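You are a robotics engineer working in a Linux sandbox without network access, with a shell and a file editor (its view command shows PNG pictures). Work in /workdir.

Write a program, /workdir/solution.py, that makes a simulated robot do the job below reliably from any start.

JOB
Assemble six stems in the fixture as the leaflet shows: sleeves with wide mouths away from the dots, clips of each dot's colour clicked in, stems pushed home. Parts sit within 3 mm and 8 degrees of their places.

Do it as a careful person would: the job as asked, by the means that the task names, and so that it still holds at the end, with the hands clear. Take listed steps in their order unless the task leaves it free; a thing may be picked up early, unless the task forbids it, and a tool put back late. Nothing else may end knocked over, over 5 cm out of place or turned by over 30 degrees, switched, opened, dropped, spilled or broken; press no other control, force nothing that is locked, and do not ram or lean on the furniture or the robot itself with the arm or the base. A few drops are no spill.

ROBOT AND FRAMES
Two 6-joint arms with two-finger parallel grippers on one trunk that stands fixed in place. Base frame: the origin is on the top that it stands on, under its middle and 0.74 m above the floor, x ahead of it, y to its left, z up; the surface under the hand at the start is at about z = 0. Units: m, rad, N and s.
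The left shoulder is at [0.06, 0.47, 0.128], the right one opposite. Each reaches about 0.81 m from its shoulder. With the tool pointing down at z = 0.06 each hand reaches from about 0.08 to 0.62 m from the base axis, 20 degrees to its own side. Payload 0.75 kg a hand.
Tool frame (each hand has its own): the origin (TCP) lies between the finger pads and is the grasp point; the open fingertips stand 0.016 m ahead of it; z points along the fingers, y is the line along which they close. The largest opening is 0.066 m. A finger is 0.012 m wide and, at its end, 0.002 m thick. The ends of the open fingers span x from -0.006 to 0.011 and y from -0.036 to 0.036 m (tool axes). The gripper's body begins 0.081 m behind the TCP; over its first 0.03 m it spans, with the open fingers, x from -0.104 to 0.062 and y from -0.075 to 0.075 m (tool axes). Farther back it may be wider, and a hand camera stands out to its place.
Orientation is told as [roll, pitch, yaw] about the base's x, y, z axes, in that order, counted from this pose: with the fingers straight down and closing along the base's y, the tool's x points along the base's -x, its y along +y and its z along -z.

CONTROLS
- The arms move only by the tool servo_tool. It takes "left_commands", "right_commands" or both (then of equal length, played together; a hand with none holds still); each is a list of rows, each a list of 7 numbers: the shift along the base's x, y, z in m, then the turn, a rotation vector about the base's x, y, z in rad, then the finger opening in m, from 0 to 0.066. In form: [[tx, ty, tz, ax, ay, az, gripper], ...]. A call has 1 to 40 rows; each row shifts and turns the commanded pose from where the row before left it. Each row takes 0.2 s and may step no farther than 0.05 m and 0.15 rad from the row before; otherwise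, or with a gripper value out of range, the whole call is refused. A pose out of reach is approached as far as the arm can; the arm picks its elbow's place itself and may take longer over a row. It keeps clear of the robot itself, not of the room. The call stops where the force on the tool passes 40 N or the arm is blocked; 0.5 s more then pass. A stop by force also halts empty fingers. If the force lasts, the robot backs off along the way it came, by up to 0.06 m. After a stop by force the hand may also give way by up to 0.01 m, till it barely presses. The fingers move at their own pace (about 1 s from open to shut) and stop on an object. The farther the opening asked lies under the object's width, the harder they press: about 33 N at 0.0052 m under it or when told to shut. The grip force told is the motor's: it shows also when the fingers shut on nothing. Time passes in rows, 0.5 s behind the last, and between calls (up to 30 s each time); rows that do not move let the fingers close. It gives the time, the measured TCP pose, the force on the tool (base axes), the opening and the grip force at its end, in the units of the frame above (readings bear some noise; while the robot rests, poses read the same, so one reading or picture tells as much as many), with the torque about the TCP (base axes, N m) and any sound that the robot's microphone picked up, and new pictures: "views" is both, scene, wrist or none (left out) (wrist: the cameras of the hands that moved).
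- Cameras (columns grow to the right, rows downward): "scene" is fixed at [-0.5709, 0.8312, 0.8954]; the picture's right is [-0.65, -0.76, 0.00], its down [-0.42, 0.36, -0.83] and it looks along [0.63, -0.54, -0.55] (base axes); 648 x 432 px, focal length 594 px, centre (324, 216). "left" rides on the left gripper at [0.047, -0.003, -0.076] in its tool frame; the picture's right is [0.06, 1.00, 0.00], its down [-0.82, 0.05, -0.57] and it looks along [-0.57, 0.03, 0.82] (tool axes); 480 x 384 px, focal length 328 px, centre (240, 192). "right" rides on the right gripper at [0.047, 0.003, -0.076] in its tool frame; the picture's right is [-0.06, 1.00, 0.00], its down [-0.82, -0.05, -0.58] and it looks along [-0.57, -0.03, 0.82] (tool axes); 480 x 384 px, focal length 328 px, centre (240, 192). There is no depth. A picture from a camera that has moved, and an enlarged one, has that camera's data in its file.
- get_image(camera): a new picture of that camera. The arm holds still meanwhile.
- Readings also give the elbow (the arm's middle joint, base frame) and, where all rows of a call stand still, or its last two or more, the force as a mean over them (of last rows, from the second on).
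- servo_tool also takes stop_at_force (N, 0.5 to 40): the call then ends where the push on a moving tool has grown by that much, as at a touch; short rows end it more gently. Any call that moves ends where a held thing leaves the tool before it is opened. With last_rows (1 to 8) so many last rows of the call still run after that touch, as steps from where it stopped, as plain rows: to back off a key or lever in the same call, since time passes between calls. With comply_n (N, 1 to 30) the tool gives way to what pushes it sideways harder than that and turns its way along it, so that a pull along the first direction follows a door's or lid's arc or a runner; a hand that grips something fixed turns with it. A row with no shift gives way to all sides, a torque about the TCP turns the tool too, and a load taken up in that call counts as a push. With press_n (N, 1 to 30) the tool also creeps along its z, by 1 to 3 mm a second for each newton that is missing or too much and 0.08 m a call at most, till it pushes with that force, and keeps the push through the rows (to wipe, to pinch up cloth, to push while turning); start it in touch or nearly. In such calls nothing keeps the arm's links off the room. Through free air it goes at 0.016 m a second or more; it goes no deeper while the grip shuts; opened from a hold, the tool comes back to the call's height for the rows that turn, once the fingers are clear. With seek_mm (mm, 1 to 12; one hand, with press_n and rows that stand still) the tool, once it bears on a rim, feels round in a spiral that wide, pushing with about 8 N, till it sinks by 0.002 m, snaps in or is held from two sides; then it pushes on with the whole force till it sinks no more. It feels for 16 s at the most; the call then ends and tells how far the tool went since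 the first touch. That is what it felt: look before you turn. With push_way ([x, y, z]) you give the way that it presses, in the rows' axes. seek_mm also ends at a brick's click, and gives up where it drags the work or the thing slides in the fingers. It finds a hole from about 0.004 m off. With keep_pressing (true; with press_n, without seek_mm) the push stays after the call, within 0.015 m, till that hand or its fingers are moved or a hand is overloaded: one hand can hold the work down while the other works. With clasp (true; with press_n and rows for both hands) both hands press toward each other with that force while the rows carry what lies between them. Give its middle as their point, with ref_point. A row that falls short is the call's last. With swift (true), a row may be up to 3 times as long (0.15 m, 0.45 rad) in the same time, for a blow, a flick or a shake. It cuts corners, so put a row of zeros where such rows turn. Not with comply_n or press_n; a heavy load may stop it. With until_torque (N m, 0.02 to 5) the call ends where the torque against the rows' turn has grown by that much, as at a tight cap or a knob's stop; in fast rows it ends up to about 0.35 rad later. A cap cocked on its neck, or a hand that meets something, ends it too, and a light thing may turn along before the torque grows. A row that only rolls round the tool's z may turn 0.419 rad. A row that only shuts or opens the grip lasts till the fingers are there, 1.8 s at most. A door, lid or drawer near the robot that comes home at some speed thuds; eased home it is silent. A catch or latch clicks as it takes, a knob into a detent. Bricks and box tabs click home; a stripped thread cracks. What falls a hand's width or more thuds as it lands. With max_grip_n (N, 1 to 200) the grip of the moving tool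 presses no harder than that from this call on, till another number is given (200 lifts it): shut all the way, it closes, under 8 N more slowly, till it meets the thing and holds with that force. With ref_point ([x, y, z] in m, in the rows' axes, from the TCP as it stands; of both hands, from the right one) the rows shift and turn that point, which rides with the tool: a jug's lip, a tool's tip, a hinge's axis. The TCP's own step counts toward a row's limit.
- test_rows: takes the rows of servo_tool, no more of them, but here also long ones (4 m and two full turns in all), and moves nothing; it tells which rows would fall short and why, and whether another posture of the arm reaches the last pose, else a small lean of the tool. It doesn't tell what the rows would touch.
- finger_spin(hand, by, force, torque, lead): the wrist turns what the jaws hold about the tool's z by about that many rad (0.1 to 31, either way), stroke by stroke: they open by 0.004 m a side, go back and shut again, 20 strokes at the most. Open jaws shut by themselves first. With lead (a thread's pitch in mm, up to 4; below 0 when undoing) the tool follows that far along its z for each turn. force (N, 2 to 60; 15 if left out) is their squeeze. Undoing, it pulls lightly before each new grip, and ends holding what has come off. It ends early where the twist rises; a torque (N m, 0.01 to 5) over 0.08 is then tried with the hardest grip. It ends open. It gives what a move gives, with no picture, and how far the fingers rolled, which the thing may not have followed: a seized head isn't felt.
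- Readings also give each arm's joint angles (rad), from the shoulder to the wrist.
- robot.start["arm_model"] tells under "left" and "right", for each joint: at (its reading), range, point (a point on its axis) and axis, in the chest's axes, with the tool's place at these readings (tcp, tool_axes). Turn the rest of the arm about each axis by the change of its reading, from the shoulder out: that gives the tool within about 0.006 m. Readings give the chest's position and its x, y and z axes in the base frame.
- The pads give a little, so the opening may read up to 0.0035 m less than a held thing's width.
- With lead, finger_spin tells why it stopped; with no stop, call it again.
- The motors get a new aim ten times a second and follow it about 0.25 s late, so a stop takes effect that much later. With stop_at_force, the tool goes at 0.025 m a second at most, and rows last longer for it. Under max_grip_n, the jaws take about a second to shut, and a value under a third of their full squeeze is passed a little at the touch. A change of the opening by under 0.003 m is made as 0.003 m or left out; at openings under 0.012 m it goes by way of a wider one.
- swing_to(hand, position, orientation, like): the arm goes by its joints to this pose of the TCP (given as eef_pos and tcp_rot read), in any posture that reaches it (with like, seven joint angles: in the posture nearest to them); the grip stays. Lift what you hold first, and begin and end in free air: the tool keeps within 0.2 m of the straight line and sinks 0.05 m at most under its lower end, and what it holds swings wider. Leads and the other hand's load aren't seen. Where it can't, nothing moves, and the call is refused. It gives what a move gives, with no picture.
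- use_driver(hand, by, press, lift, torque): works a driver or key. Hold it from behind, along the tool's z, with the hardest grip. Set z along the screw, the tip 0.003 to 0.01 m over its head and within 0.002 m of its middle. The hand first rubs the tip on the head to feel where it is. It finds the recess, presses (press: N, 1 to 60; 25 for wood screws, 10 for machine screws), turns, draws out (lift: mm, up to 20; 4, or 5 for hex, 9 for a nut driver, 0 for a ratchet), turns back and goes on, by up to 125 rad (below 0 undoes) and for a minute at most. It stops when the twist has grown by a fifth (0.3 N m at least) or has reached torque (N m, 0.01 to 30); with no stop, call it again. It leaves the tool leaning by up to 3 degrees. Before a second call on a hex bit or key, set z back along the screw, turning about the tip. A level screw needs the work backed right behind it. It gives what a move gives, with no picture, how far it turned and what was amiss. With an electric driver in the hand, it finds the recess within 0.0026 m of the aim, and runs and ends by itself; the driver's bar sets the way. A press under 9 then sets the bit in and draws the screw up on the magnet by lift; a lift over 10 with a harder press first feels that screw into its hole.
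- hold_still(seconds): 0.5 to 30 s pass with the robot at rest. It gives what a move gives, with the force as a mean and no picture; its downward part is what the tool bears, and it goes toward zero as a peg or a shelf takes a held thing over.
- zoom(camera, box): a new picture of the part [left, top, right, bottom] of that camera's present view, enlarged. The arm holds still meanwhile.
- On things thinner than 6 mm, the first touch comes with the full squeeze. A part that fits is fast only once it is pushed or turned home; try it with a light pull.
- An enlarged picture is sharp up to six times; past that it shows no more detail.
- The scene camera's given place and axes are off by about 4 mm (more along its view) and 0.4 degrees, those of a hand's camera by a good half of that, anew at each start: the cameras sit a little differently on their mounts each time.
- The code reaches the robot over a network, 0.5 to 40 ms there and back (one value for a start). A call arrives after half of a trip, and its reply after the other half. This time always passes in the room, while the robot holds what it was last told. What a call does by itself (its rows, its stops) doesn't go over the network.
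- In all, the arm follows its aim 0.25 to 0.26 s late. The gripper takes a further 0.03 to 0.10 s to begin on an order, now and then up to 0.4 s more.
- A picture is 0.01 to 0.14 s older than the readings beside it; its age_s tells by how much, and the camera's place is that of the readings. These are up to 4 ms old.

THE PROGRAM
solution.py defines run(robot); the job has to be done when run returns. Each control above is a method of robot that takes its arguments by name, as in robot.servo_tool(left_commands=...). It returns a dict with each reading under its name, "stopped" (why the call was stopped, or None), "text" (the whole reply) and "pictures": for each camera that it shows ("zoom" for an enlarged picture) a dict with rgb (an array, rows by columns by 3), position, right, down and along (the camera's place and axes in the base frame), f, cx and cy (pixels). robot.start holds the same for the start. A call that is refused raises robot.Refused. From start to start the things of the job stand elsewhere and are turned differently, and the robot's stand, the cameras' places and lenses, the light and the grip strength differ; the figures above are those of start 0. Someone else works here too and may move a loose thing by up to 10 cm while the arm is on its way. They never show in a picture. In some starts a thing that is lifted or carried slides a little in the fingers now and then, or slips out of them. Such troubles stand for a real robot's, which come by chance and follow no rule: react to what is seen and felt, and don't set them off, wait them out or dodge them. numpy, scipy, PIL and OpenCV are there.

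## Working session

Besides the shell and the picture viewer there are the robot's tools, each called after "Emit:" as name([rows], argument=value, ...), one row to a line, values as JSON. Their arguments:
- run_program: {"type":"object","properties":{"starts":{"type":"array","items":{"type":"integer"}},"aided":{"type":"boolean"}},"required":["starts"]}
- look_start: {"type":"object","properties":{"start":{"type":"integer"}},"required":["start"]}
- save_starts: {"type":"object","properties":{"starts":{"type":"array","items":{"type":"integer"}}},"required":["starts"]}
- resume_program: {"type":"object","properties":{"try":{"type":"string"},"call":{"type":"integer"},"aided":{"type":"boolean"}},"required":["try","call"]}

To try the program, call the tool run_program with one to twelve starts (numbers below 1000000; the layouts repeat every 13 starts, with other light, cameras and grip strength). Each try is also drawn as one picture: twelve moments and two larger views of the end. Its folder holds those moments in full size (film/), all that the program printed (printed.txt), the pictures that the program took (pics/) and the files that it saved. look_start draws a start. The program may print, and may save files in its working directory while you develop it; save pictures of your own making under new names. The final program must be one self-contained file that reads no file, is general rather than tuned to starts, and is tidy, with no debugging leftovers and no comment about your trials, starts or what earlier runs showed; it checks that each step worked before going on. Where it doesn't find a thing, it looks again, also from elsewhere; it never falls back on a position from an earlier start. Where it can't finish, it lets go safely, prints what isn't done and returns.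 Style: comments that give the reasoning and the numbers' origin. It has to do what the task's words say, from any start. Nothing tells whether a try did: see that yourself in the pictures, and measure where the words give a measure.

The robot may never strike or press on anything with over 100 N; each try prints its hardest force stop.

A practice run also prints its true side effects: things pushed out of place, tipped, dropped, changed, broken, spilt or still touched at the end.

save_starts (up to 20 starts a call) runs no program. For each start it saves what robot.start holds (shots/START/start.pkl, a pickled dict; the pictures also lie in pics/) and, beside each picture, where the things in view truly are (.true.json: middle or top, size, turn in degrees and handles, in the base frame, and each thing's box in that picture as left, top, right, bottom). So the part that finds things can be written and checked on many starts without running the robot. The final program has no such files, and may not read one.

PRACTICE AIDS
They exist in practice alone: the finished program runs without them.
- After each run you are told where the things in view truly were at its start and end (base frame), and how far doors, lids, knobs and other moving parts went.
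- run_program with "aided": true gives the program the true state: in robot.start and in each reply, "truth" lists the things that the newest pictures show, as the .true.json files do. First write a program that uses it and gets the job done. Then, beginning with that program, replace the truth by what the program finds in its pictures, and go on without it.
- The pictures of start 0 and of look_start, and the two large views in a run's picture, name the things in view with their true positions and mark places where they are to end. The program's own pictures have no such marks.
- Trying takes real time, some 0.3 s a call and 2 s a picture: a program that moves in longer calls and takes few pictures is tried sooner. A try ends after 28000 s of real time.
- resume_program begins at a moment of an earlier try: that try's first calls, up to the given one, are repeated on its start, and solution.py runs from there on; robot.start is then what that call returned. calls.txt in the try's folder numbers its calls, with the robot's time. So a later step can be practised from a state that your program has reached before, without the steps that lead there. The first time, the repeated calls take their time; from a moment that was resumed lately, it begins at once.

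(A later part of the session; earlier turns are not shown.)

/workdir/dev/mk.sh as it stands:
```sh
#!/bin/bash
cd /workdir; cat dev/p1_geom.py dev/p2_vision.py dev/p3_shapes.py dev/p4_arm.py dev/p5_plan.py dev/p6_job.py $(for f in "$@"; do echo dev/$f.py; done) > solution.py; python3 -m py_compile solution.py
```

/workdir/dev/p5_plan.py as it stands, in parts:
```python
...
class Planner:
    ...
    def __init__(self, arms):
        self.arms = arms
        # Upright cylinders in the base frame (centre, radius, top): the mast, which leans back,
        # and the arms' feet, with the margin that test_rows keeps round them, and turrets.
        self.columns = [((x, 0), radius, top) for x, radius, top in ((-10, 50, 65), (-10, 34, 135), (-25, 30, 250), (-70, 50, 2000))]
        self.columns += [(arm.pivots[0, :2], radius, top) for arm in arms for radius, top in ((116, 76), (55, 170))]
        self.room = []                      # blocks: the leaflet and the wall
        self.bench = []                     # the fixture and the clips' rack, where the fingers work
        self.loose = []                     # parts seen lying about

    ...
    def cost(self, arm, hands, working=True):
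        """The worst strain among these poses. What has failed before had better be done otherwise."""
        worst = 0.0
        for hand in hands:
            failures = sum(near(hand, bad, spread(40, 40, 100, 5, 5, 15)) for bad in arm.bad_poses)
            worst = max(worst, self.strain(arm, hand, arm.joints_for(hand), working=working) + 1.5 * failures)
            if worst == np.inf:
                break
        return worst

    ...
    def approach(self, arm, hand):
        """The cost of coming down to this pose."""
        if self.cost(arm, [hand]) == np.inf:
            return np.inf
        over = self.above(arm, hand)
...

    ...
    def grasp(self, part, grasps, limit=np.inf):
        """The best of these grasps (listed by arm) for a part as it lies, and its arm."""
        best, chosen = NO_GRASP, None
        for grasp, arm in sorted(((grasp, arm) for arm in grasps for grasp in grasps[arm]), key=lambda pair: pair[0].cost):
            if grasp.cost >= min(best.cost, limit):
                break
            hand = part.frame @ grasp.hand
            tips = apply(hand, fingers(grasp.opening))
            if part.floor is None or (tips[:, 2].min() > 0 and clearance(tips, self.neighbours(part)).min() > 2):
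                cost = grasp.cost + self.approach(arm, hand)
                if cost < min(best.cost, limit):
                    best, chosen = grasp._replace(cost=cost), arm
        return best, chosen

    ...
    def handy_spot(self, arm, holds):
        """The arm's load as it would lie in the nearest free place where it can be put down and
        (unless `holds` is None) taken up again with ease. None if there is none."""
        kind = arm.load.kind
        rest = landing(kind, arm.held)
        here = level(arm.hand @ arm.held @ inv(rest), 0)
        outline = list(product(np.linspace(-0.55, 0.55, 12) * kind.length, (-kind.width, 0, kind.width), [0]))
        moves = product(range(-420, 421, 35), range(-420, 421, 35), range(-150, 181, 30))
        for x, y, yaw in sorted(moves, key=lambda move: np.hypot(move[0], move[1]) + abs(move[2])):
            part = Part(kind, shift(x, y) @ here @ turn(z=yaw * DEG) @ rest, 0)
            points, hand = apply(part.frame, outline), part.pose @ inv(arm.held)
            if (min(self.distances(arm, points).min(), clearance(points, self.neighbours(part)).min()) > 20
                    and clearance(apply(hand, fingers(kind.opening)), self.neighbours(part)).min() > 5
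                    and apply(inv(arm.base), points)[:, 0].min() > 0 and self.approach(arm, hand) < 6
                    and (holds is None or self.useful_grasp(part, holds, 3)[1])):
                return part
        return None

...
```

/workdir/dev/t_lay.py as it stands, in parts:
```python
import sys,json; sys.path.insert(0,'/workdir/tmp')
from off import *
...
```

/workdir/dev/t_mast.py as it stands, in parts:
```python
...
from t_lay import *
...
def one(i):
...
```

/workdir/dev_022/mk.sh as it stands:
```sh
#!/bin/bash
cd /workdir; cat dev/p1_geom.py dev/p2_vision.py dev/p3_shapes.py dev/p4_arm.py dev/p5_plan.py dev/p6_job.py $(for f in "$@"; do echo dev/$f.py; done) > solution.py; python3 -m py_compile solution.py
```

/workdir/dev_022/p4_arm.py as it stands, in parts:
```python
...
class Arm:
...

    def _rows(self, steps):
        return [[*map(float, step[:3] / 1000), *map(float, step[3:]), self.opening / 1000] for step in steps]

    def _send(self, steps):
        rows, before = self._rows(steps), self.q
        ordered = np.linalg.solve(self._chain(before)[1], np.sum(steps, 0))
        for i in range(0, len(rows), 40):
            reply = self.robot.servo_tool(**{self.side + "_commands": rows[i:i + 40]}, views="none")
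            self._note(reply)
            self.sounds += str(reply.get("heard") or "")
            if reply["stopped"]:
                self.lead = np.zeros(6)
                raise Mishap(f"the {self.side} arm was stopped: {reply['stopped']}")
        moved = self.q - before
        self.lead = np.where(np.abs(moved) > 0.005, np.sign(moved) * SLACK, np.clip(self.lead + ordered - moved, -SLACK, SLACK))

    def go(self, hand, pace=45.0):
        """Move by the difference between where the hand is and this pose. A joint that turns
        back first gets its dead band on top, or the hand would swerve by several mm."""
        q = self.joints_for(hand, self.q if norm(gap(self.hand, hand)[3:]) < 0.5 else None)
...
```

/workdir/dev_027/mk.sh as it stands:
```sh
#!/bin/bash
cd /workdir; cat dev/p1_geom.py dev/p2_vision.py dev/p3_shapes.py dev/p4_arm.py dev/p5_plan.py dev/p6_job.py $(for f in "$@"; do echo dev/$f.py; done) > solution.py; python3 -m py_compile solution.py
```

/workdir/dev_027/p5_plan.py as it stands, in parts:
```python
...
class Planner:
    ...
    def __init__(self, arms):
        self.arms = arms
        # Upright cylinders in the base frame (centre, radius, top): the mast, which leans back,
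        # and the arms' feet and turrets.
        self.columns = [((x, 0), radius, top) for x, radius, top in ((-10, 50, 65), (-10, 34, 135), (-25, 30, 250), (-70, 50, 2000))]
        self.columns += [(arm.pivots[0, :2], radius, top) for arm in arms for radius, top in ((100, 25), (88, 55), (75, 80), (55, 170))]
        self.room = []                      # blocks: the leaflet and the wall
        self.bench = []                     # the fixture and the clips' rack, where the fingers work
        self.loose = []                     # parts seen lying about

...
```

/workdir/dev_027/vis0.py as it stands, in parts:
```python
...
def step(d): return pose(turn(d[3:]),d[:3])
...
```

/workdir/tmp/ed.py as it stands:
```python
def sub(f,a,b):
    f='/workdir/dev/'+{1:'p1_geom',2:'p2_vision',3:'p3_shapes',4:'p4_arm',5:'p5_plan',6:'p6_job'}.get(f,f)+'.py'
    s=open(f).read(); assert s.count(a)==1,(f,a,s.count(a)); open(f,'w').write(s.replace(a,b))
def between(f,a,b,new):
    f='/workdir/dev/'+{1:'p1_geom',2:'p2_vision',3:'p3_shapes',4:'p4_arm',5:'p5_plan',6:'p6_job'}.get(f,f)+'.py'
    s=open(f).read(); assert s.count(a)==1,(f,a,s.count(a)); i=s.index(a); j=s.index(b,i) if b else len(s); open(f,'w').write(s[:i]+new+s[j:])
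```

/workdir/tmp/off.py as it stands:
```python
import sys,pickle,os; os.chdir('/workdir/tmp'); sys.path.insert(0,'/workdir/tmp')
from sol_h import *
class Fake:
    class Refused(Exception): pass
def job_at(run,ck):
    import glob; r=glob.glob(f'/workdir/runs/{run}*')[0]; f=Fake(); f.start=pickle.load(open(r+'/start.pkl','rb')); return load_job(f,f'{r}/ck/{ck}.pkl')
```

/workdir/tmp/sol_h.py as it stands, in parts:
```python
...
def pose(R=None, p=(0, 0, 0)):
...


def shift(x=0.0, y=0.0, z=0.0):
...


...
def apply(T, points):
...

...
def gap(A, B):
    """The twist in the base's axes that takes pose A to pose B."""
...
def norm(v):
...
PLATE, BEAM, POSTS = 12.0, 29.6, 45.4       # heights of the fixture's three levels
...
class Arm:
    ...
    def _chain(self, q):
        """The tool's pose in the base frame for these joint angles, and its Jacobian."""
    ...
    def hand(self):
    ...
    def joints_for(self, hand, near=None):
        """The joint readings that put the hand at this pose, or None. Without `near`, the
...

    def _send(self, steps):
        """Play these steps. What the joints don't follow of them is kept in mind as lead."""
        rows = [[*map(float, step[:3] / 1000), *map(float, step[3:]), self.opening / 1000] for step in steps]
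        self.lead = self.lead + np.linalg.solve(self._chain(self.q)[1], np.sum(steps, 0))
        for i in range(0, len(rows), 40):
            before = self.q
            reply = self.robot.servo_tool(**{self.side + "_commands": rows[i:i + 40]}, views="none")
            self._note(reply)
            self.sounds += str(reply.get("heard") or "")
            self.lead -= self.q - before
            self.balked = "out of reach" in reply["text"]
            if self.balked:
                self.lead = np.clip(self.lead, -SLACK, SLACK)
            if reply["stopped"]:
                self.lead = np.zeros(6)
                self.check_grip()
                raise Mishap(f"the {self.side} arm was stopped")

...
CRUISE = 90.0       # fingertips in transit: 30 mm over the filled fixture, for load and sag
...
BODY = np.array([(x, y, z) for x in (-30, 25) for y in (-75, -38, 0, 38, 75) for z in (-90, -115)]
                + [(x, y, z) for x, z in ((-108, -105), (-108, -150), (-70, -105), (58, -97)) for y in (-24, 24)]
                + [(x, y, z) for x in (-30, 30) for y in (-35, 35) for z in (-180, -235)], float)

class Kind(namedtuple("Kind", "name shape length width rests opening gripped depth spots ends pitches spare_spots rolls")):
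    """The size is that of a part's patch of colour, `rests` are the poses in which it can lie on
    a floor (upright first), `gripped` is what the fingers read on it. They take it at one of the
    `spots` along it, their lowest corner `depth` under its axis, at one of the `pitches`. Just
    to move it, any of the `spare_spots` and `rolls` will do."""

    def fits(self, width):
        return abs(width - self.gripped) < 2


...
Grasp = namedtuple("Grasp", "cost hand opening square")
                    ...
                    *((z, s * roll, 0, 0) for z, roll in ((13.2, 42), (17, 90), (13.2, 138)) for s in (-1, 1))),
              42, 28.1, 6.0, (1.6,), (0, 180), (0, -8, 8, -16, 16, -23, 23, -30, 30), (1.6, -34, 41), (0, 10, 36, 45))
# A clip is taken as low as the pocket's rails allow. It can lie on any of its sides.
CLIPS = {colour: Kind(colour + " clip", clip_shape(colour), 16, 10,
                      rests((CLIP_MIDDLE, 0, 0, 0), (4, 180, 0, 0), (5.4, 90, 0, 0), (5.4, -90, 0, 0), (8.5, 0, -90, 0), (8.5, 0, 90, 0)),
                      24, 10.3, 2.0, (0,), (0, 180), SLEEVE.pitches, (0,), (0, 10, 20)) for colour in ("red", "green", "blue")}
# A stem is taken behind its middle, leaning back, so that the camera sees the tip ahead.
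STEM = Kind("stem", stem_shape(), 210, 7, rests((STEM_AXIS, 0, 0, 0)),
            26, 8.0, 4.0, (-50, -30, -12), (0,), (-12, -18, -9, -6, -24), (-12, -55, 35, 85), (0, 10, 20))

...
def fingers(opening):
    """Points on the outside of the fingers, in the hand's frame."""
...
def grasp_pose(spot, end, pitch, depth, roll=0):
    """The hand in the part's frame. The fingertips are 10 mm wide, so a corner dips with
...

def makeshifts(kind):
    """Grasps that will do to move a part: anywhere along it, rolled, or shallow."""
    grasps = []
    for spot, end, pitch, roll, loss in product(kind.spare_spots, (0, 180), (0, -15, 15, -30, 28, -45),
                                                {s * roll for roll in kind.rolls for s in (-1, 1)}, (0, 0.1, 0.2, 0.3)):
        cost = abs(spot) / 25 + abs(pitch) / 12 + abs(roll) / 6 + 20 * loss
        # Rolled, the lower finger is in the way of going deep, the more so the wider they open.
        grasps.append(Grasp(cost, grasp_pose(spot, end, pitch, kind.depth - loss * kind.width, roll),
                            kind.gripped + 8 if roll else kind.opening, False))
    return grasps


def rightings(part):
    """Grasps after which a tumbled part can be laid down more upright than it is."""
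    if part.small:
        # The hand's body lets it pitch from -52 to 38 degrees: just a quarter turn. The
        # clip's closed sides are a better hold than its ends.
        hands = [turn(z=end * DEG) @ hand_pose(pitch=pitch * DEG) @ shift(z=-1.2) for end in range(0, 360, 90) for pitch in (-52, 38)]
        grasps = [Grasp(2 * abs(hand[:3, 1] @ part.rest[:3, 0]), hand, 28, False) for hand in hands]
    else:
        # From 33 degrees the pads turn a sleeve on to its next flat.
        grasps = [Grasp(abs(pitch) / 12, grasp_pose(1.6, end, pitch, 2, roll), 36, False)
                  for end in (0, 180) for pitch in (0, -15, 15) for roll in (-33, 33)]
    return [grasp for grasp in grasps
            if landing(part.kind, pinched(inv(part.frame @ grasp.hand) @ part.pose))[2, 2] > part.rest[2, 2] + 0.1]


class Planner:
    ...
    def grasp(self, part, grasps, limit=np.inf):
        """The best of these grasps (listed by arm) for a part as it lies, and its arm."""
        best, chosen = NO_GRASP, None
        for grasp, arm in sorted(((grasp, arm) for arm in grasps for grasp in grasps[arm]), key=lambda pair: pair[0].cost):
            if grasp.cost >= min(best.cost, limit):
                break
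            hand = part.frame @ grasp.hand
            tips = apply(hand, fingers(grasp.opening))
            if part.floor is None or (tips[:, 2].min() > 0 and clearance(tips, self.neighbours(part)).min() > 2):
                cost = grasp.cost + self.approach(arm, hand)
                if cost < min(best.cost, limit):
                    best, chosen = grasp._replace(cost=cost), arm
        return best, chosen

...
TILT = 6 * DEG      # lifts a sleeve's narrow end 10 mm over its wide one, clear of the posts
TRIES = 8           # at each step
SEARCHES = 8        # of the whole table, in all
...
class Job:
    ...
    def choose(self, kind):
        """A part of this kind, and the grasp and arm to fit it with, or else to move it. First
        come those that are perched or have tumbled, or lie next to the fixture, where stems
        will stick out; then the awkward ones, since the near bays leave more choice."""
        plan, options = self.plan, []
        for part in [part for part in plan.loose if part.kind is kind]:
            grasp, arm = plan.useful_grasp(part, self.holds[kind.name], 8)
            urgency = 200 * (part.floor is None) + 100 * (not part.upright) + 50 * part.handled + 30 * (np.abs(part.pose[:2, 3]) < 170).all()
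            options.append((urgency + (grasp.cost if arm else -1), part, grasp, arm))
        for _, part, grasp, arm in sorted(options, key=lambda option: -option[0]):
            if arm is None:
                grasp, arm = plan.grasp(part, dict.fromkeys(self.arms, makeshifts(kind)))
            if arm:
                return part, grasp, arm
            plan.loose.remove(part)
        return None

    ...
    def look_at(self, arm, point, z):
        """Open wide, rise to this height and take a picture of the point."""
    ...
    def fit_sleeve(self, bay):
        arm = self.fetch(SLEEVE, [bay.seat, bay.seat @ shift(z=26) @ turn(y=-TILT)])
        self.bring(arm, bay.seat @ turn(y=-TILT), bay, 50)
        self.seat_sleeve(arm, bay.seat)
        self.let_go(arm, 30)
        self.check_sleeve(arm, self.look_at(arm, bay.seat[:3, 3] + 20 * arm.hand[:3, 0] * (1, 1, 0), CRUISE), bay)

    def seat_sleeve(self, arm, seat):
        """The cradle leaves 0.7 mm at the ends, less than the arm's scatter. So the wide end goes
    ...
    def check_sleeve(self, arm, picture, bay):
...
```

```bash
cd /workdir; cat dev/p2_vision.py; cat dev/p3_shapes.py
```

```text
# ----------------------------------------------------------------------------- pictures

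FAINT = 0.03        # a slope of 3 % per pixel is half believed to be an edge: thrice the grain

# Colours as log(red / green), log(blue / green). They lie at least 0.28 apart, and a
# camera's cast shifts them by less than 0.1.
PALETTE = {"grey": (0, -0.03), "table": (-0.2, -0.22), "wood": (0.24, -0.36), "orange": (0.6, -0.66),
           "red": (0.75, -0.1), "green": (-0.52, -0.44), "blue": (-0.33, 0.42)}


class Picture:
    """A hand camera's picture. Points given to it are in the camera's own frame."""

    def __init__(self, data):
        self.rgb = np.asarray(data["rgb"])
        self.f = data["f"]
        self.centre = np.array([data["cx"], data["cy"]]) - 0.5
        self.size = np.array(self.rgb.shape[1::-1])
        # In logarithms a contrast does not depend on how bright the light is; the offset
        # keeps the grain of dark parts from counting as contrast.
        self.log = cv2.GaussianBlur(np.log(self.rgb.astype(np.float32) + 20), (0, 0), 0.7)
        self.free = np.ones(self.rgb.shape[:2], np.uint8)
        self._maps = self._colours = None

    def project(self, points):
        return points[..., :2] / np.maximum(points[..., 2:], 1) * self.f + self.centre

    def rays(self, pixels):
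        flat = (np.asarray(pixels, float) - self.centre) / self.f
        return np.concatenate([flat, np.ones_like(flat[..., :1])], -1)

    def cover(self, polygon):
        """Leave out what lies behind this polygon, and 3 px of blur round it."""
        corners = np.round(self.project(polygon)).astype(np.int32)
        cv2.fillPoly(self.free, [corners], 0)
        cv2.polylines(self.free, [corners], True, 0, 6)

    def shows(self, pixels):
        i = np.clip(np.round(pixels).astype(int), 0, self.size - 1)
        return (i > 2).all(-1) & (i < self.size - 3).all(-1) & (self.free[i[..., 1], i[..., 0]] > 0)

    def colours(self):
        """For each pixel, the index of the nearest colour of the palette."""
        if self._colours is None:
            log = np.log(cv2.GaussianBlur(self.rgb.astype(np.float32), (0, 0), 1.0) + 10)
            tint = log[..., [0, 2]] - log[..., 1:2]
            self._colours = ((tint[:, :, None] - np.float32(list(PALETTE.values()))) ** 2).sum(3).argmin(2)
        return self._colours

    def share(self, colour, points):
        """What share of these points shows this colour; 0 if hardly any is in view."""
        pixels = self.project(points)
        u, v = np.round(pixels[self.shows(pixels)]).astype(int).T
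        return float(np.mean(self.colours()[v, u] == list(PALETTE).index(colour))) if len(u) > len(points) / 4 else 0.0

    def overlap(self, colour, pixels):
        """Intersection over union of these pixels' hull and this colour's patch round it."""
        hull = cv2.convexHull(np.float32(pixels))[:, 0]
        middle = (hull.min(0) + hull.max(0)) / 2
        inner, outer = (cv2.fillPoly(np.zeros_like(self.free), [np.int32(np.round(middle + scale * (hull - middle)))], 1) & self.free
                        for scale in (1, 2))
        patch = outer & (self.colours() == list(PALETTE).index(colour))
        return (inner & patch).sum() / ((inner | patch).sum() + 1)

    def patches(self, camera, colour, length, width, height):
        """Poses in the world, best first, where a level rectangle of this size has this
        colour and its surroundings have not. Which end is which is left open."""
        like = self.colours() == list(PALETTE).index(colour)
        layers = np.dstack([like * self.free, self.free]).astype(np.float32)
        distance = (height - camera[2, 3]) / camera[2, 2]
        cell = max(distance / 200, min(width / 6, 5))
        count = int(2.2 * distance / cell)
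        lens = np.array([[self.f, 0, self.centre[0]], [0, self.f, self.centre[1]], [0, 0, 1]])
        margin = min(0.45 * width + 2, 10)
        boxes = [(int((length + m) / cell) | 1, int((width + m) / cell) | 1) for m in (0, 2 * margin, 4 * margin)]
        found = []
        for yaw in np.linspace(0, np.pi, int(np.clip(2.5 * length / width, 16, 72)), endpoint=False):
            plane = shift(*apply(camera, (0, 0, distance))) @ turn(z=yaw) @ shift(-count * cell / 2, -count * cell / 2)
            warp = lens @ (inv(camera) @ plane)[:3, [0, 1, 3]] * [cell, cell, 1]
            flat = cv2.warpPerspective(layers, warp, (count, count), flags=cv2.WARP_INVERSE_MAP | cv2.INTER_LINEAR)
            inner, middle, outer = (cv2.boxFilter(flat, -1, box, normalize=False, borderType=cv2.BORDER_CONSTANT)
                                    for box in boxes)
            ring, in_view = outer - middle, inner[..., 1] / np.prod(boxes[0])
            score = (inner[..., 0] / (inner[..., 1] + 1e-3) - ring[..., 0] / (ring[..., 1] + 1e-3)) * np.sqrt(np.abs(in_view))
            score = cv2.GaussianBlur(score * (in_view > 0.5), (0, 0), 0.6)
            for v, u in np.argwhere((score > 0.45) & (score >= cv2.dilate(score, np.ones(boxes[0][::-1])))):
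                found.append((score[v, u], plane @ shift(u * cell, v * cell)))
        kept = []
        for _, T in sorted(found, key=lambda item: -item[0]):
            if not any((np.abs(apply(inv(other), T[:3, 3])[:2]) < (0.6 * length, width + 4)).all() for other in kept):
                kept.append(T)
        return kept

    def edge_maps(self):
        """For eight directions, how surely each pixel lies on an edge with that normal."""
        if self._maps is None:
            gx, gy = cv2.Sobel(self.log, -1, 1, 0) / 8, cv2.Sobel(self.log, -1, 0, 1) / 8
            xx, xy, yy = (gx * gx).mean(2), (gx * gy).mean(2), (gy * gy).mean(2)
            self._maps = []
            for a in np.arange(8) * np.pi / 4:
                swing = (xx - yy) / 2 * np.float32(np.cos(a)) + xy * np.float32(np.sin(a))
                across, along = (np.sqrt(np.maximum((xx + yy) / 2 + s * swing, 0)) for s in (1, -1))
                excess = np.maximum(across - along, 0) ** 2
                self._maps.append(excess / (excess + np.float32(FAINT ** 2)) * self.free)
        return self._maps

    def nearest_edges(self, pixels, normals, sigma):
        """How far along each normal the likeliest edge lies, and how likely it is."""
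        reach = np.ceil(2.5 * sigma) + 1
        steps = np.arange(-reach - 1, reach + 1.01, 0.5)
        line = pixels[:, None] + normals[:, None] * steps[:, None]
        beside = normals[:, None, ::-1] * [-1, 1]
        profile = sum(cv2.remap(self.log, (line + s * beside).astype(np.float32), None, cv2.INTER_LINEAR,
                                borderMode=cv2.BORDER_REPLICATE) for s in (-1.5, 0, 1.5)) / 3
        slope = np.sqrt((((profile[:, 4:] - profile[:, :-4]) / 2) ** 2).mean(2))
        before, here, after = slope[:, :-2], slope[:, 1:-1], slope[:, 2:]
        offsets = steps[3:-3] + 0.25 * (before - after) / np.minimum(before - 2 * here + after, -1e-9)
        peaks = (here >= before) & (here > after) & (here > FAINT / 3) & self.shows(line[:, 3:-3])
        likely = peaks * here ** 2 / (here ** 2 + FAINT ** 2) * np.exp(-0.5 * (offsets / sigma).clip(-9, 9) ** 2)
        best = np.arange(len(pixels)), likely.argmax(1)
        return np.where(likely[best] > 0, offsets[best], 0), likely[best]


class Match:
    """Fits a shape's edges to a picture, starting from a guess of its pose in the camera.

    The guess comes with a covariance along the shape's own axes. Blockers are other things
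    (shape, pose in the camera) that may hide parts of it. Afterwards `pose` is the result,
    `information` what the picture alone tells about it, `score` the share of the edges in
    view that are there, `seen` their number and `whole` their share of all that face the camera."""

    def __init__(self, picture, shape, guess, covariance, blockers=()):
        self.picture, self.shape, self.blockers = picture, shape, blockers
        self.guess, self.covariance = guess, covariance
        self.pose, self.information = guess, np.zeros((6, 6))
        self.score, self.seen, self.whole, self.merit = 0.0, 0, 0.0, -np.inf
        for start, sigma in self._starts():
            self._refine(start, sigma)

    def _unblocked(self, points):
        keep = points[:, 2] > 20
        for shape, place in self.blockers:
            keep &= ~shape.hides(apply(inv(place), points), inv(place)[:3, 3], 0.7)
        return keep

    def _view(self, T):
        """The edge points in sight: pixels, normals, and the pixels' derivatives by a twist."""
        edges = self.shape.edges(inv(T)[:3, 3])
        edges = edges[self._unblocked(apply(T, edges[:, :3]))]
        points = apply(T, edges[:, :3])
        pixels = self.picture.project(points)
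        lens = np.concatenate([np.tile(np.eye(2), (len(points), 1, 1)), -points[:, :2, None] / points[:, 2:, None]], 2)
        by_shift = lens @ T[:3, :3] * (self.picture.f / points[:, 2, None, None])
        tangents = (by_shift @ edges[:, 3:, None])[..., 0]
        normals = tangents[:, ::-1] * [1, -1] / (np.linalg.norm(tangents, axis=1, keepdims=True) + 1e-9)
        return pixels, normals, np.concatenate([by_shift, np.cross(edges[:, None, :3], by_shift)], 2)

    def _starts(self):
        """Where the guess is looser than an edge search can span, try a grid of poses within
        2.5 sigma, each at every shift in the picture, and start from the best few."""
        pixels, normals, slopes = self._view(self.guess)
        inside = self.picture.shows(pixels)
        if inside.sum() < 10:
            return []
        root = np.linalg.cholesky(self.covariance)
        slopes = slopes[inside] @ root
        across = (normals[inside, None] @ slopes)[:, 0]
        if norm(across) / np.sqrt(len(across)) < 1.2:
            return [(self.guess, 2.0)]
        shifting = slopes.mean(0)
        others = np.linalg.svd(shifting)[2][2:].T
        _, sizes, modes = np.linalg.svd(across @ others / np.sqrt(len(across)), full_matrices=False)
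        pitch = 2.0
        while np.prod(2 * np.floor(2.5 * sizes / pitch) + 1) > 130:
            pitch *= 1.1
        axes = [np.arange(-np.floor(2.5 * s / pitch), np.floor(2.5 * s / pitch) + 1) * pitch / max(s, 1e-9) for s in sizes]
        grid = np.stack(np.meshgrid(*axes), -1).reshape(-1, 4)
        grid = grid[np.linalg.norm(grid, axis=1) < 3] @ modes @ others.T
        reach = int(min(3 * np.linalg.norm(shifting, axis=1).max() + 2, 60))
        maps = [np.pad(cv2.GaussianBlur(m, (0, 0), 0.5 * pitch), 2 * reach) for m in self.picture.edge_maps()]
        moves = np.stack(np.meshgrid(*[np.arange(-reach, reach + 1)] * 2), -1) @ np.linalg.pinv(shifting).T
        found = []
        for deviation in grid:
            pixels, normals, _ = self._view(self.guess @ untwist(root @ deviation))
            kinds = np.round(np.arctan2(normals[:, 1], normals[:, 0]) * 8 / np.pi).astype(int) % 8
            near = ((pixels > -reach) & (pixels < self.picture.size + reach - 1)).all(1)
            stride = near.sum() // 250 + 1
            votes = np.zeros(moves.shape[:2], np.float32)
            for (u, v), kind in zip(np.round(pixels[near][::stride]).astype(int) + reach, kinds[near][::stride]):
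                votes += maps[kind][v:v + 2 * reach + 1, u:u + 2 * reach + 1]
            votes *= stride * np.exp(-0.01 * ((moves + deviation) ** 2).sum(2))
            best = np.unravel_index(votes.argmax(), votes.shape)
            found.append((votes[best], deviation + moves[best]))
        found.sort(key=lambda item: -item[0])
        return [(self.guess @ untwist(root @ deviation), 1.2 * pitch) for _, deviation in found[:4]]

    def _refine(self, T, first_sigma):
        """Gauss-Newton steps on the edges' offsets, with an ever narrower search."""
        # A seventh unknown is how many pixels fatter shade and blur make the thing look,
        # lest that be taken for its being nearer.
        stiffness, fat = block_diag(np.linalg.inv(self.covariance), 1 / 0.5 ** 2), 0.0
        for sigma in np.r_[np.geomspace(first_sigma, 1.0, 6), 1.0, 1.0]:
            outline, normals, slopes = self._view(T)
            inside = self.picture.shows(outline)
            if inside.sum() < 10:
                return
            pixels, normals = outline[inside], normals[inside]
            outward = np.sign(((pixels - pixels.mean(0)) * normals).sum(1))
            offsets, likely = self.picture.nearest_edges(pixels + fat * outward[:, None] * normals, normals, sigma)
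            rows = np.c_[(normals[:, None] @ slopes[inside])[:, 0], outward]
            deviation, step = np.r_[twist(inv(self.guess) @ T), fat], np.zeros(7)
            # Neighbouring points err alike, so together they count as 40 at most, of 0.4 px each.
            trust = likely * min(1, 40 / len(rows)) / 0.4 ** 2
            for _ in range(3):
                weights = trust / (1 + ((offsets - rows @ step) / (0.7 * sigma)) ** 2)
                normal = rows.T * weights @ rows
                step = np.linalg.solve(normal + stiffness, rows.T @ (weights * offsets) - stiffness @ deviation)
            T, fat = T @ untwist(step[:6]), fat + step[6]
        information = normal[:6, :6] - np.outer(normal[6, :6], normal[6, :6]) / (normal[6, 6] + stiffness[6, 6])
        # A clip's edges are much the same from all sides, so its colour has to decide.
        # Glare may wash out half of it, though.
        score, weight = likely.mean(), len(likely)
        if self.shape.faces:
            share, shading = self._likeness(T)
            score *= min(1, 2 * share)
            weight = self.picture.overlap(self.shape.colour, outline) ** 3 * (max(share, 0.5) * shading) ** 2
        merit = weight * score ** 2 * np.exp(-0.005 * deviation @ stiffness @ deviation)
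        if merit > self.merit:
            self.pose, self.information, self.merit = T, information, merit
            self.score, self.seen, self.whole = score, len(likely), inside.mean()

    def _likeness(self, T):
        """From 0 to 1, how well the colour of the faces in sight fits, and how well their shades."""
        eye, samples, misfits = inv(T)[:3, 3], [], []
        for normal, face in self.shape.faces:
            points = apply(T, face[:, :3])
            pixels = self.picture.project(points)
            keep = self.picture.shows(pixels) & self._unblocked(points)
            if normal @ eye > 0.45 * norm(eye) and keep.sum() > 3:
                u, v = np.round(pixels[keep]).astype(int).T
                misfit = self.picture.log[v, u].mean(1) - face[keep, 3]
                samples += list(points[keep])
                misfits += list(misfit - misfit.mean())
        if not samples:
            return 0.0, 0.0
        # Shadows and gloss alone make a misfit of about 0.15.
        return self.picture.share(self.shape.colour, np.array(samples)), 1 / (1 + (max(np.std(misfits) - 0.15, 0) / 0.2) ** 2)

# ----------------------------------------------------------------------------- the things
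# All sizes are the things' own, measured in close-up pictures. The world is the fixture's
# frame: origin on the table under its middle, x along the row of bays, the dots towards -y.

PITCH = 48.0                                # from bay to bay
PLATE, BEAM, POSTS = 12.0, 29.6, 45.4       # heights of the fixture's three levels
DOT_Y, DOT_RADIUS = -72.0, 8.4
SLEEVE_AXIS = 12.5                          # above whatever a sleeve lies on
STEM_AXIS, CLIP_MIDDLE = 5.5, 3.5           # likewise
SEAT = 42.5                                 # height of a seated sleeve's axis
POCKET = 3.0                                # the pocket's middle, along the sleeve
RACK = 16.5                                 # height of the board on which the clips wait


def bay_x(bay):
    return PITCH * (bay - 2.5)


def fixture_shape():
    shape = Shape()
    shape.box((-149.5, -99.3, 0), (149.5, 67.6, PLATE))
    shape.chain([(-149.5, -99.3, PLATE), (149.5, -99.3, PLATE), (149.5, 67.6, PLATE), (-149.5, 67.6, PLATE)],
                [50, 30, 50, 30])
    for x in map(bay_x, range(6)):
        shape.arc(np.array([x, DOT_Y, PLATE]), *np.eye(3)[:2], DOT_RADIUS, 16)
        shape.box((x - 7.9, -56, PLATE), (x + 7.9, 56, BEAM))
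        for sx in (-1, 1):
            shape.line((x + sx * 7.9, -40.15, BEAM), (x + sx * 7.9, 40.15, BEAM), 16)
            for sy in (-1, 1):
                def at(across, along, z):
                    return x + sx * across, sy * along, z
                # A block under each end of the beam carries two L-shaped posts.
                shape.box(at(0, 40.15, PLATE), at(19.4, 56, BEAM))
                shape.box(at(15.15, 40.15, PLATE), at(19.4, 56, POSTS))
                shape.box(at(11.95, 51.7, PLATE), at(19.4, 56, POSTS))
                outline = [(19.4, 56), (11.95, 56), (11.95, 51.7), (15.15, 51.7), (15.15, 40.15), (19.4, 40.15)]
                shape.chain([at(a, b, POSTS) for a, b in outline], [3, 1, 1, 4, 1, 6])
                shape.chain([at(0, 56, PLATE), at(19.4, 56, PLATE), at(19.4, 56, POSTS)], [4, 6])
                shape.chain([at(7.9, 40.15, PLATE), at(19.4, 40.15, PLATE), at(19.4, 40.15, POSTS)], [2, 6])
                shape.chain([at(0, 56, BEAM), at(11.95, 56, BEAM), at(11.95, 56, POSTS)], [3, 3])
                shape.line(at(7.9, 40.15, BEAM), at(15.15, 40.15, BEAM), 2)
    return shape


def sleeve_shape():
    """x runs from the wide mouth to the narrow one, and the clip's pocket faces up."""
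    shape = Shape("grey")
    wide, waist, narrow, rib = 13.4, 11.65, 11.95, 13.4
    near, far, floor, rails = -6.5, 12.4, 8.7, 10.85        # the pocket
    for end, radius, mouth in ((-1, wide, 9.5), (1, narrow, 8.0)):
        shape.tube(end * 51, radius - 1.3, end * 49.7, radius, 1)
        shape.ring(end * 49.7, radius, 24)
        shape.ring(end * 51, radius - 1.3, 24)
        shape.ring(end * 51, mouth, 20)
    shape.tube(-49.7, wide, -11.15, wide, 14)
    shape.tube(-11.15, waist, near, waist, 2)
    shape.tube(far, waist, 24, waist, 0)
    shape.tube(24, narrow, 49.7, narrow, 10)
    shape.ring(-11.15, wide, 30)
    shape.ring(-11.15, waist, 24)
    for a, b in ((14.55, 17.1), (21.3, 23.95)):
        shape.tube(a, rib, b, rib, 0)
        shape.ring(a, rib, 28)
        shape.ring(b, rib, 28)
    shape.box((near, -8, -8), (far, 8, floor))
    for x in (near, far):
        shape.ring(x, waist, 6, 30)
        shape.line((x, -6.4, floor), (x, 6.4, floor), 5)
    for s in (-1, 1):
        for a, b in ((-13.9, -11.3), (14.55, 17.1), (21.3, 23.95)):     # lugs at the sides
            shape.box((a, 0, -3.3), (b, s * 16.55, 3.3))
            for z in (-3.3, 3.3):
                shape.chain([(a, s * 13, z), (a, s * 16.55, z), (b, s * 16.55, z), (b, s * 13, z)], [2, 2, 2])
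            for x in (a, b):
                shape.line((x, s * 16.55, 3.3), (x, s * 16.55, -3.3), 2)
        shape.box((near, s * 6.4, 0), (far, s * 8.2, rails))
        shape.chain([(near, s * 6.4, rails), (far, s * 6.4, rails), (far, s * 8.2, rails), (near, s * 8.2, rails)],
                    [8, 1, 8, 1])
        shape.line((near, s * 6.4, floor), (far, s * 6.4, floor), 6)
    return shape


def stem_shape():
    """x runs from the forked head to the tip; the fork's slot is upright."""
    shape = Shape("orange")
    profile = [(108, 2.7), (106, 4.5), (-68.8, 4.5), (-72.3, 7.0), (-75.9, 5.8), (-85.0, 5.8)]
    for a, b, count in zip(profile, profile[1:], (2, 45, 2, 2, 4)):
        shape.tube(*a, *b, count)
    # The long sides say nothing about where the stem ends, so the few edges across it count more.
    shape.ring(108, 2.7, 30)
    shape.ring(106, 4.5, 50)
    shape.ring(-72.3, 7.0, 16, 90)
    for a, b, y0, y1, z, counts in ((-85.0, -92.9, -8.2, 8.2, 5.0, [2, 6, 2, 6]),       # the collar
                                    (-92.9, -108, 2.9, 7.25, 4.8, [5, 2, 5]),           # the prongs
                                    (-92.9, -108, -2.9, -7.25, 4.8, [5, 2, 5])):
        shape.box((a, y0, -z), (b, y1, z))
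        for s in (-1, 1):
            shape.chain([(a, y0, s * z), (b, y0, s * z), (b, y1, s * z), (a, y1, s * z)], counts)
        for y in (y0, y1):
            shape.line((b, y, -z), (b, y, z), 3)
    return shape


def clip_shape(colour):
    """Two rails with a back wall and a floor; the roller sits between them at +x."""
    shape = Shape(colour)
    x, y, z, inner, back, roller = 8.5, 5.4, 3.5, 3.7, -5.4, 1.6
    shape.box((-x, -y, -z), (back, y, z))
    shape.box((-x, -y, -z), (roller, y, -1.5))
    shape.box((roller, -y, -1), (7, y, 1))
    shape.line((back, -inner, z), (back, inner, z), 5)
    shape.line((7, -inner, 0), (7, inner, 0), 4)
    for level_z in (1, -z):
        shape.line((roller, -inner, level_z), (roller, inner, level_z), 5)
    for s in (-1, 1):
        shape.box((-x, s * inner, -z), (x, s * y, z))
        shape.line((-x, -y, s * z), (-x, y, s * z), 7)
        shape.chain([(-x, s * y, z), (-x, s * y, -z), (x, s * y, -z), (x, s * y, z)], [4, 10, 4, 10])
        shape.chain([(roller, s * inner, -z), (x, s * inner, -z), (x, s * inner, z), (back, s * inner, z)], [4, 4, 8])
        shape.face((0, s, 0), ((-7, -3.5, 0, 3.5, 7), [s * y], (-2, 0, 2), 0))
    rails, between = ((-7, -2.5, 2.5, 7), (-4.5, 4.5)), (-2, 0, 2)
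    shape.face((0, 0, 1), (*rails, [z], 0), ([-7.2], between, [z], 0), ((-3.5, -2, -0.5), between, [2], -0.55),
               ((3.3, 4.8), (-1.8, 1.8), [2.3], -0.05))
    shape.face((0, 0, -1), (*rails, [-z], 0), ((-7, -4.5, -2, 0), between, [-z], 0), ((3.8, 5.3), (-1.8, 1.8), [-2], -0.2))
    shape.face((-1, 0, 0), ([-x], (-3.5, 0, 3.5), between, 0))
    shape.face((1, 0, 0), ([x], (-4.5, 4.5), between, 0), ([7], (-1.8, 1.8), (-1, 1), -0.1))
    return shape


def leaflet_shape():
    """The origin is the middle of its foot; it leans back by 30 degrees."""
    shape = Shape()
    shape.chain([(0, 210, 0), (151, 210, 263), (151, -210, 263), (0, -210, 0)], [40] * 4)
    return shape


def finger_shape(opening):
    """The fingers' sharp outlines in the hand's frame."""
    shape = Shape()
    for s in (-1, 1):
        y = opening / 2
        shape.chain([(-22.97, s * (y + 5.03), -50), (-4.97, s * y, 0), (4.97, s * y, 0), (4.97, s * (y + 1.78), 0),
                     (9.92, s * (y + 13), -25)], [25, 10, 2, 16])
    return shape


def finger_shadows(opening):
    """Two polygons in the hand's frame that cover all that the camera sees of the fingers."""
    outline = np.array([(-30, 7, -70), (-5, 0, 0), (5, 0, 0), (5, 1.8, 0), (14, 21, -44), (15, 70, -44), (-30, 70, -70)])
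    return [(outline + (0, opening / 2, 0)) * (1, s, 1) for s in (-1, 1)]


FIXTURE, LEAFLET = fixture_shape(), leaflet_shape()
```

```bash
cd /workdir; cat > tmp/e1.py <<'EOF'
import sys; sys.path.insert(0,'/workdir/tmp')
from ed import *
sub(4,'''    def _send(self, steps):
        """Play these steps. What the joints don't follow of them is kept in mind as lead."""
        rows = [[*map(float, step[:3] / 1000), *map(float, step[3:]), self.opening / 1000] for step in steps]
''','''    def _rows(self, steps):
        return [[*map(float, step[:3] / 1000), *map(float, step[3:]), self.opening / 1000] for step in steps]

    def allows(self, hand):
        """Whether the controls let the hand get to this pose, and 8 mm nearer to the arm's own
        foot, round which they keep a margin. Only a folded elbow brings it that close."""
        q = self.joints_for(hand)
        if q[2] < 2.1:
            return True
        path = [self._chain(self.q + t * (q - self.q))[0] for t in np.linspace(0, 1, 13)]
        inward = self.pivots[0] - path[-1][:3, 3]
        steps = [gap(a, b) for a, b in zip(path, path[1:])] + [np.r_[8 * inward[:2] / norm(inward[:2]), -4, 0, 0, 0]]
        text = self.robot.test_rows(**{self.side + "_commands": self._rows(steps)})["text"]
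        return str(len(steps)) not in text.partition("(")[0]        # the rows that fall short are listed first

    def _send(self, steps):
        """Play these steps. What the joints don't follow of them is kept in mind as lead."""
        rows = self._rows(steps)
''')
sub(5,'''                if cost < min(best.cost, limit):
''','''                if cost < min(best.cost, limit) and arm.allows(hand):
''')
sub(5,'''and self.approach(arm, hand) < 6
''','''and self.approach(arm, hand) < 6 and arm.allows(hand)
''')
sub(5,'''        # and the arms' feet, with the margin that test_rows keeps round them, and turrets.''','''        # and the arms' feet and turrets.''')
sub(5,'((116, 76), (55, 170))','((108, 70), (55, 170))')
sub(5,'+ 1.5 * failures)','+ 3 * failures)')
sub(6,'TRIES = 8           # at each step','TRIES = 12          # at each step')
EOF
python3 tmp/e1.py; cat dev/t_lay.py; cat >> tmp/off.py <<'EOF'
Fake.test_rows=lambda s,**k: dict(text='every row is in reach')
EOF
```

```text
import sys,json; sys.path.insert(0,'/workdir/tmp')
from off import *
def layout(i, fx=340):
    f=Fake(); f.start=pickle.load(open(f'/workdir/shots/{i}/start.pkl','rb')); j=Job(f); T={}
    for c in ('scene','left','right'):
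        for t in json.load(open(f'/workdir/shots/{i}/pics/000_{c}.true.json'))['things']: T[(t['name'],tuple(t['centre']))]=t
    base=shift(-fx)
    for a in j.arms: a.base=base
    j.plan.bench = [(np.eye(4), (-150, -100, -20), (150, 68, PLATE)), (np.eye(4), (-141, -58, 0), (141, 58, 62))]
    j.plan.room = [(shift(175) @ turn(y=30 * DEG), (0, -210, 0), (60, 210, 304)), (shift(365), (0, -2000, 0), (500, 2000, 2000))]
    for t in T.values():
        n=t['name'].split()[-1]; P=base@tpose(t)
        if n=='board':
            for k in range(6): j.plan.loose.append(Part(CLIPS['red'], level(P@shift(38*(k-2.5)),20)@turn(z=0), RACK))
        elif n in('sleeve','stem'): j.plan.loose.append(Part(SLEEVE if n=='sleeve' else STEM,P,0))
    j.plan.bench += [(part.ground, (-22, -26, -40), (22, 26, -3)) for part in j.plan.loose if part.floor]
    return j
if __name__=='__main__':
  for i in map(int,sys.argv[1:]):
    j=layout(i); pl=j.plan; out=[]
    for kind in (CLIPS['red'],):
      for b in (0,3,5):
        seat=j.bays[b].seat; holds=pl.holds(kind,[shift(z=z)@seat@shift(POCKET,0,15.7) for z in (0,20)]); row=[]
        for p in [p for p in pl.loose if p.kind is kind]:
            g,a=pl.useful_grasp(p,holds,8)
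            if a: row.append(f'{g.cost:.0f}')
            else:
                g,a=pl.grasp(p,dict.fromkeys(j.arms,makeshifts(kind))); row.append(f's{g.cost:.0f}')
        out.append(' '.join(row))
    print(i,' | '.join(out),flush=True)
```

```bash
cd /workdir; cat > tmp/e2.py <<'EOF'
import sys; sys.path.insert(0,'/workdir/tmp')
from ed import *
sub(5,'ends pitches spare_spots rolls")):','ends pitches spare_spots slants")):')
sub(5,'''to move it, any of the `spare_spots` and `rolls` will do."""''','''to move it, any of the `spare_spots` and `slants` (roll and skew, either way) will do."""''')
sub(5,'(1.6, -34, 41), (0, 10, 36, 45))','''(1.6, -34, 41),
              ((0, 0), (10, 0), (18, 0), (36, 0), (45, 0), (0, 25), (10, 25)))''')
sub(5,'SLEEVE.pitches, (0,), (0, 10, 20)) for colour in ("red", "green", "blue")}','''SLEEVE.pitches, (0,), ((0, 0), (10, 0), (20, 0)))
         for colour in ("red", "green", "blue")}''')
sub(5,'(-12, -55, 35, 85), (0, 10, 20))','(-12, -55, 35, 85), ((0, 0), (10, 0), (20, 0)))')
between(5,'def makeshifts(kind):','def rightings(','''def makeshifts(kind):
    """Grasps that will do to move a part: anywhere along it, slanting, or shallow."""
    grasps = []
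    slants = {(a * roll, b * skew) for roll, skew in kind.slants for a, b in product((-1, 1), repeat=2)}
    for spot, end, pitch, (roll, skew), loss in product(kind.spare_spots, (0, 180), (0, -15, 15, -30, 28, -45),
                                                        sorted(slants), (0, 0.1, 0.2, 0.3, 0.37)):
        cost = abs(spot) / 25 + abs(pitch) / 12 + abs(roll) / 6 + abs(skew) / 8 + 20 * loss
        # Rolled, the lower finger is in the way of going deep, the more so the wider they open.
        grasps.append(Grasp(cost, grasp_pose(spot, end + skew, pitch, kind.depth - loss * kind.width, roll),
                            (kind.gripped + 8 if roll else kind.opening) + abs(skew) / 3, False))
    return grasps


''')
EOF
python3 tmp/e2.py; dev/mk.sh hooks; cp solution.py tmp/sol_h.py; python3 - <<'EOF'
import sys; sys.path.insert(0,'/workdir/tmp')
from off import *
for roll in (18,36,45):
  for loss in (0,.1,.2,.3,.37,.42):
    h=shift(z=12.5)@grasp_pose(1.6,0,0,6-loss*20,roll); t=apply(h,fingers(36.1)); print(roll,loss,t[:,2].min().round(1),apply(h,BODY)[:,2].min().round(1),end=' | ')
  print()
EOF
time python3 dev/t_mast.py 47
```

```text
18 0 0.7 69.2 | 18 0.1 2.6 71.1 | 18 0.2 4.5 73.0 | 18 0.3 6.4 74.9 | 18 0.37 7.7 76.3 | 18 0.42 8.6 77.2 | 
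36 0 -4.0 36.4 | 36 0.1 -2.4 38.0 | 36 0.2 -0.8 39.6 | 36 0.3 0.8 41.2 | 36 0.37 2.0 42.4 | 36 0.42 2.8 43.2 | 
45 0 -5.8 18.9 | 45 0.1 -4.4 20.3 | 45 0.2 -3.0 21.7 | 45 0.3 -1.5 23.1 | 45 0.37 -0.5 24.1 | 45 0.42 0.2 24.8 | 
0 sleeve (150,-43,-97) r4(1.6,-1.9,-5.7|18,0,180) r2(1.6,-1,-5.9|10,0,180) r2(1.6,-1,-5.9|10,0,180) 1s
0 stem (120,244,-117) l4(-12,-0.6,-3.2|-10,0,0) l4(-12,-0.6,-3.2|-10,0,0) l4(-12,-0.6,-3.2|-10,0,0) 1s
0 sleeve (91,-270,151) r4(4.4,1.5,-4.5|18.6,-14.2,-4.7) r4(4.4,1.5,-4.5|18.6,-14.2,-4.7) r4(1.6,1.9,-5.7|-18,0,180) 1s
1 sleeve (74,-227,-80) r5(1.6,-1.9,-5.7|-18,0,0) r3(1.6,-1.9,-5.7|-18,0,0) r3(1.6,-1.9,-5.7|-18,0,0) 1s
1 stem (154,187,85) l1(35,0,-4|0,0,180) l0(-12,0,-4|0,0,180) l0(-12,0,-4|0,0,180) 0s
2 sleeve (73,-160,55) r7(38.2,1.5,-4.5|18.6,14.2,4.7) r5(-1.2,1.5,-4.5|18.6,14.2,4.7) r4(1.6,1.9,-5.7|18,0,0) 1s
2 stem (43,183,-173) l3(-8.2,-0,-1.7|0,28,180) l3(-8.2,-0,-1.7|0,28,180) l3(-8.2,-0,-1.7|0,28,180) 0s
3 stem (106,294,-112) l9(35,-0.6,-3.2|-10,0,0) l7(-13.8,-0.3,-2|10.3,-14.8,177.3) l5(-13.8,-0.3,-2|10.3,-14.8,177.3) 1s
4 sleeve (0,-272,98) r15(1.6,0,0|36,0,0) r13(1.6,0,0|36,0,0) r12(1.6,0,0|36,0,0) 1s
4 stem (97,195,130) l5(-10.2,0.3,-2|-10.3,14.8,177.3) l4(-52.9,-0,-2.7|0,15,180) l3(-9.9,-0,-2.7|0,15,180) 0s
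5 stem (153,221,-61) l1(35,0,-4|0,0,0) l1(35,0,-4|0,0,0) l1(35,0,-4|0,0,0) 0s
6 sleeve (97,-259,-104) r4(4.4,-0.8,-4.6|10.3,14.8,-177.3) r3(4.4,-0.8,-4.6|10.3,14.8,-177.3) r3(4.4,-0.8,-4.6|10.3,14.8,-177.3) 0s
6 stem (143,177,8) l1(35,0,-4|0,0,0) l1(35,0,-4|0,0,0) l1(-12,0,-4|0,0,0) 0s
6 sleeve (84,-12,-95) r12(34,-3.7,-1.9|13.7,-48.4,-165) l11(-28.8,-1.1,-3.5|20.2,26.5,-170.7) l8(-28.8,-1.1,-3.5|20.2,26.5,-170.7) 11s
7 stem (147,191,-97) l2(-12,0,-4|0,0,180) l0(-12,0,-4|0,0,0) l0(-12,0,-4|0,0,0) 0s
7 sleeve (-4,-236,74) r17(41,0,0|36,0,0) r15(41,0,0|36,0,0) r13(1.1,-0.8,1|36.9,12.1,9) 4s
8 sleeve (124,-53,-92) r5(-1.2,-1.5,-4.5|18.6,-14.2,175.3) r4(1.6,-1.9,-5.7|18,0,180) r3(-1.2,-0.8,-4.6|10.3,-14.8,177.3) 2s
8 stem (63,258,161) l3(-8.2,-0,-1.7|0,28,180) l3(-9.9,-0,-2.7|0,15,180) l3(-9.9,-0,-2.7|0,15,180) 1s
8 sleeve (-14,-213,-111) NONE r18(-33.5,0.8,1|36.9,12.1,-171) r15(-34,0,0|36,0,180) 4s
9 stem (78,176,-110) l9(-10.2,-0.3,-2|10.3,14.8,-177.3) l7(-55,-0.6,-3.2|10,0,180) l6(-55,-0.6,-3.2|-10,0,0) 3s
9 sleeve (69,-139,-172) r4(9.4,0,-2.5|0,-45,0) r3(6.8,-0,-3.7|0,28,180) r2(6.8,-0,-3.7|0,28,180) 1s
10 stem (165,208,-171) l0(-12,0,-4|0,0,0) l0(-12,0,-4|0,0,0) l0(-12,0,-4|0,0,0) 0s
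11 stem (120,106,-109) l4(-52.9,0,-2.7|0,-15,0) l4(-9.9,-0,-2.7|0,15,180) l2(-9.9,-0,-2.7|0,15,180) 0s
11 sleeve (112,-124,-170) r3(7.1,0,-3.5|0,-30,0) r2(4.4,-0,-4.7|0,15,180) r1(4.4,0,-4.7|0,-15,0) 0s
12 sleeve (160,90,22) l1(-1.2,0,-4.7|0,15,0) l1(-1.2,0,-4.7|0,15,0) l1(-1.2,0,-4.7|0,15,0) 0s
12 stem (131,272,-109) l5(35,-0.6,-3.2|-10,0,0) l5(35,-0.6,-3.2|-10,0,0) l5(35,-0.6,-3.2|-10,0,0) 1s
real	1m5.742s
user	1m16.099s
sys	0m0.429s
```

```bash
cd /workdir; cat > tmp/e3.py <<'EOF'
import sys; sys.path.insert(0,'/workdir/tmp')
from ed import *
sub(5,'(tips[:, 2].min() > 0 and','(tips[:, 2].min() > -1 and')
sub(6,'''urgency = 200 * (part.floor is None) + 100 * (not part.upright) + 50 * part.handled + 30 * (np.abs(part.pose[:2, 3]) < 170).all()''',
'''urgency = 200 * (part.floor is None) + 100 * (not part.upright) + 50 * part.handled + 30 * (abs(part.pose[1, 3]) < 170)''')
sub(6,'''come those that are perched or have tumbled, or lie next to the fixture, where stems
        will stick out; then the awkward ones, since the near bays leave more choice."""''','''come those that are perched or have tumbled, or lie close to the fixture, which is the
        more in the way the fuller it gets; then the awkward ones, since the near bays leave more choice."""''')
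sub(6,'(np.eye(4), (-141, -58, 0), (141, 58, 62))]','(np.eye(4), (-141, -58, 0), (141, 58, POSTS + 2))]')
sub(6,'''        self.check_sleeve(arm, self.look_at(arm, bay.seat[:3, 3] + 20 * arm.hand[:3, 0] * (1, 1, 0), CRUISE), bay)
''','''        self.check_sleeve(arm, self.look_at(arm, bay.seat[:3, 3] + 20 * arm.hand[:3, 0] * (1, 1, 0), CRUISE), bay)
        self.plan.bench.append((bay.seat, (-56, -20, -40), (56, 20, 19)))       # with room for its clip
''')
EOF
python3 tmp/e3.py; dev/mk.sh hooks; cp solution.py tmp/sol_h.py; python3 dev/t_mast.py 47 | grep -E "^(4|6|7|8) sleeve"; grep -n "bench" dev/p*.py | cut -c1-170
```

```text
4 sleeve (0,-272,98) r14(1.6,1.2,-1.6|36,0,0) r11(1.6,1.2,-1.6|36,0,0) r10(1.6,1.2,-1.6|36,0,0) 1s
6 sleeve (97,-259,-104) r4(4.4,-0.8,-4.6|10.3,14.8,-177.3) r3(4.4,-0.8,-4.6|10.3,14.8,-177.3) r3(4.4,-0.8,-4.6|10.3,14.8,-177.3) 0s
6 sleeve (84,-12,-95) r12(34,-3.7,-1.9|13.7,-48.4,-165) l11(-28.8,-1.1,-3.5|20.2,26.5,-170.7) l8(-28.8,-1.1,-3.5|20.2,26.5,-170.7) 6s
7 sleeve (-4,-236,74) r16(1.6,-1,1|45,0,0) r13(41,1.2,-1.6|36,0,0) r11(0.3,0.4,-0.6|36.9,12.1,9) 1s
8 sleeve (124,-53,-92) r5(-1.2,-1.5,-4.5|18.6,-14.2,175.3) r4(1.6,-1.9,-5.7|18,0,180) r3(-1.2,-0.8,-4.6|10.3,-14.8,177.3) 1s
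8 sleeve (-14,-213,-111) r16(1.6,1,1|45,0,180) r16(1.6,1,1|45,0,180) r13(-34,-1.2,-1.6|36,0,180) 5s
dev/p5_plan.py:168:        self.bench = []                     # the fixture and the clips' rack, where the fingers work
dev/p5_plan.py:171:    def distances(self, arm, points, bench=True):
dev/p5_plan.py:174:        gaps = [OWN_SIDE - outwards, FAR_SIDE + outwards, clearance(points, self.room + (self.bench if bench else []))]
dev/p5_plan.py:179:        return self.bench + [other.block for other in self.loose if other is not part]
dev/p6_job.py:167:                if min(plan.distances(arm, middle, False), clearance(middle, plan.bench[:1])) < 0:
dev/p6_job.py:193:        if len(self.plan.loose) > known or clearance(level(place, 0)[None, :3, 3], self.plan.bench[:1])[0] > kind.length / 2:
dev/p6_job.py:224:        self.plan.bench = [(np.eye(4), (-150, -100, -20), (150, 68, PLATE)), (np.eye(4), (-141, -58, 0), (141, 58, POSTS + 2))]
dev/p6_job.py:236:        self.plan.bench += [(part.ground, (-22, -26, -40), (22, 26, -3)) for part in self.plan.loose if part.floor]
dev/p6_job.py:393:        self.plan.bench.append((bay.seat, (-56, -20, -40), (56, 20, 19)))       # with room for its clip
dev/p6_job.py:547:        self.plan.bench.append((home, (-108, -9, -40), (108, 9, 7)))
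```

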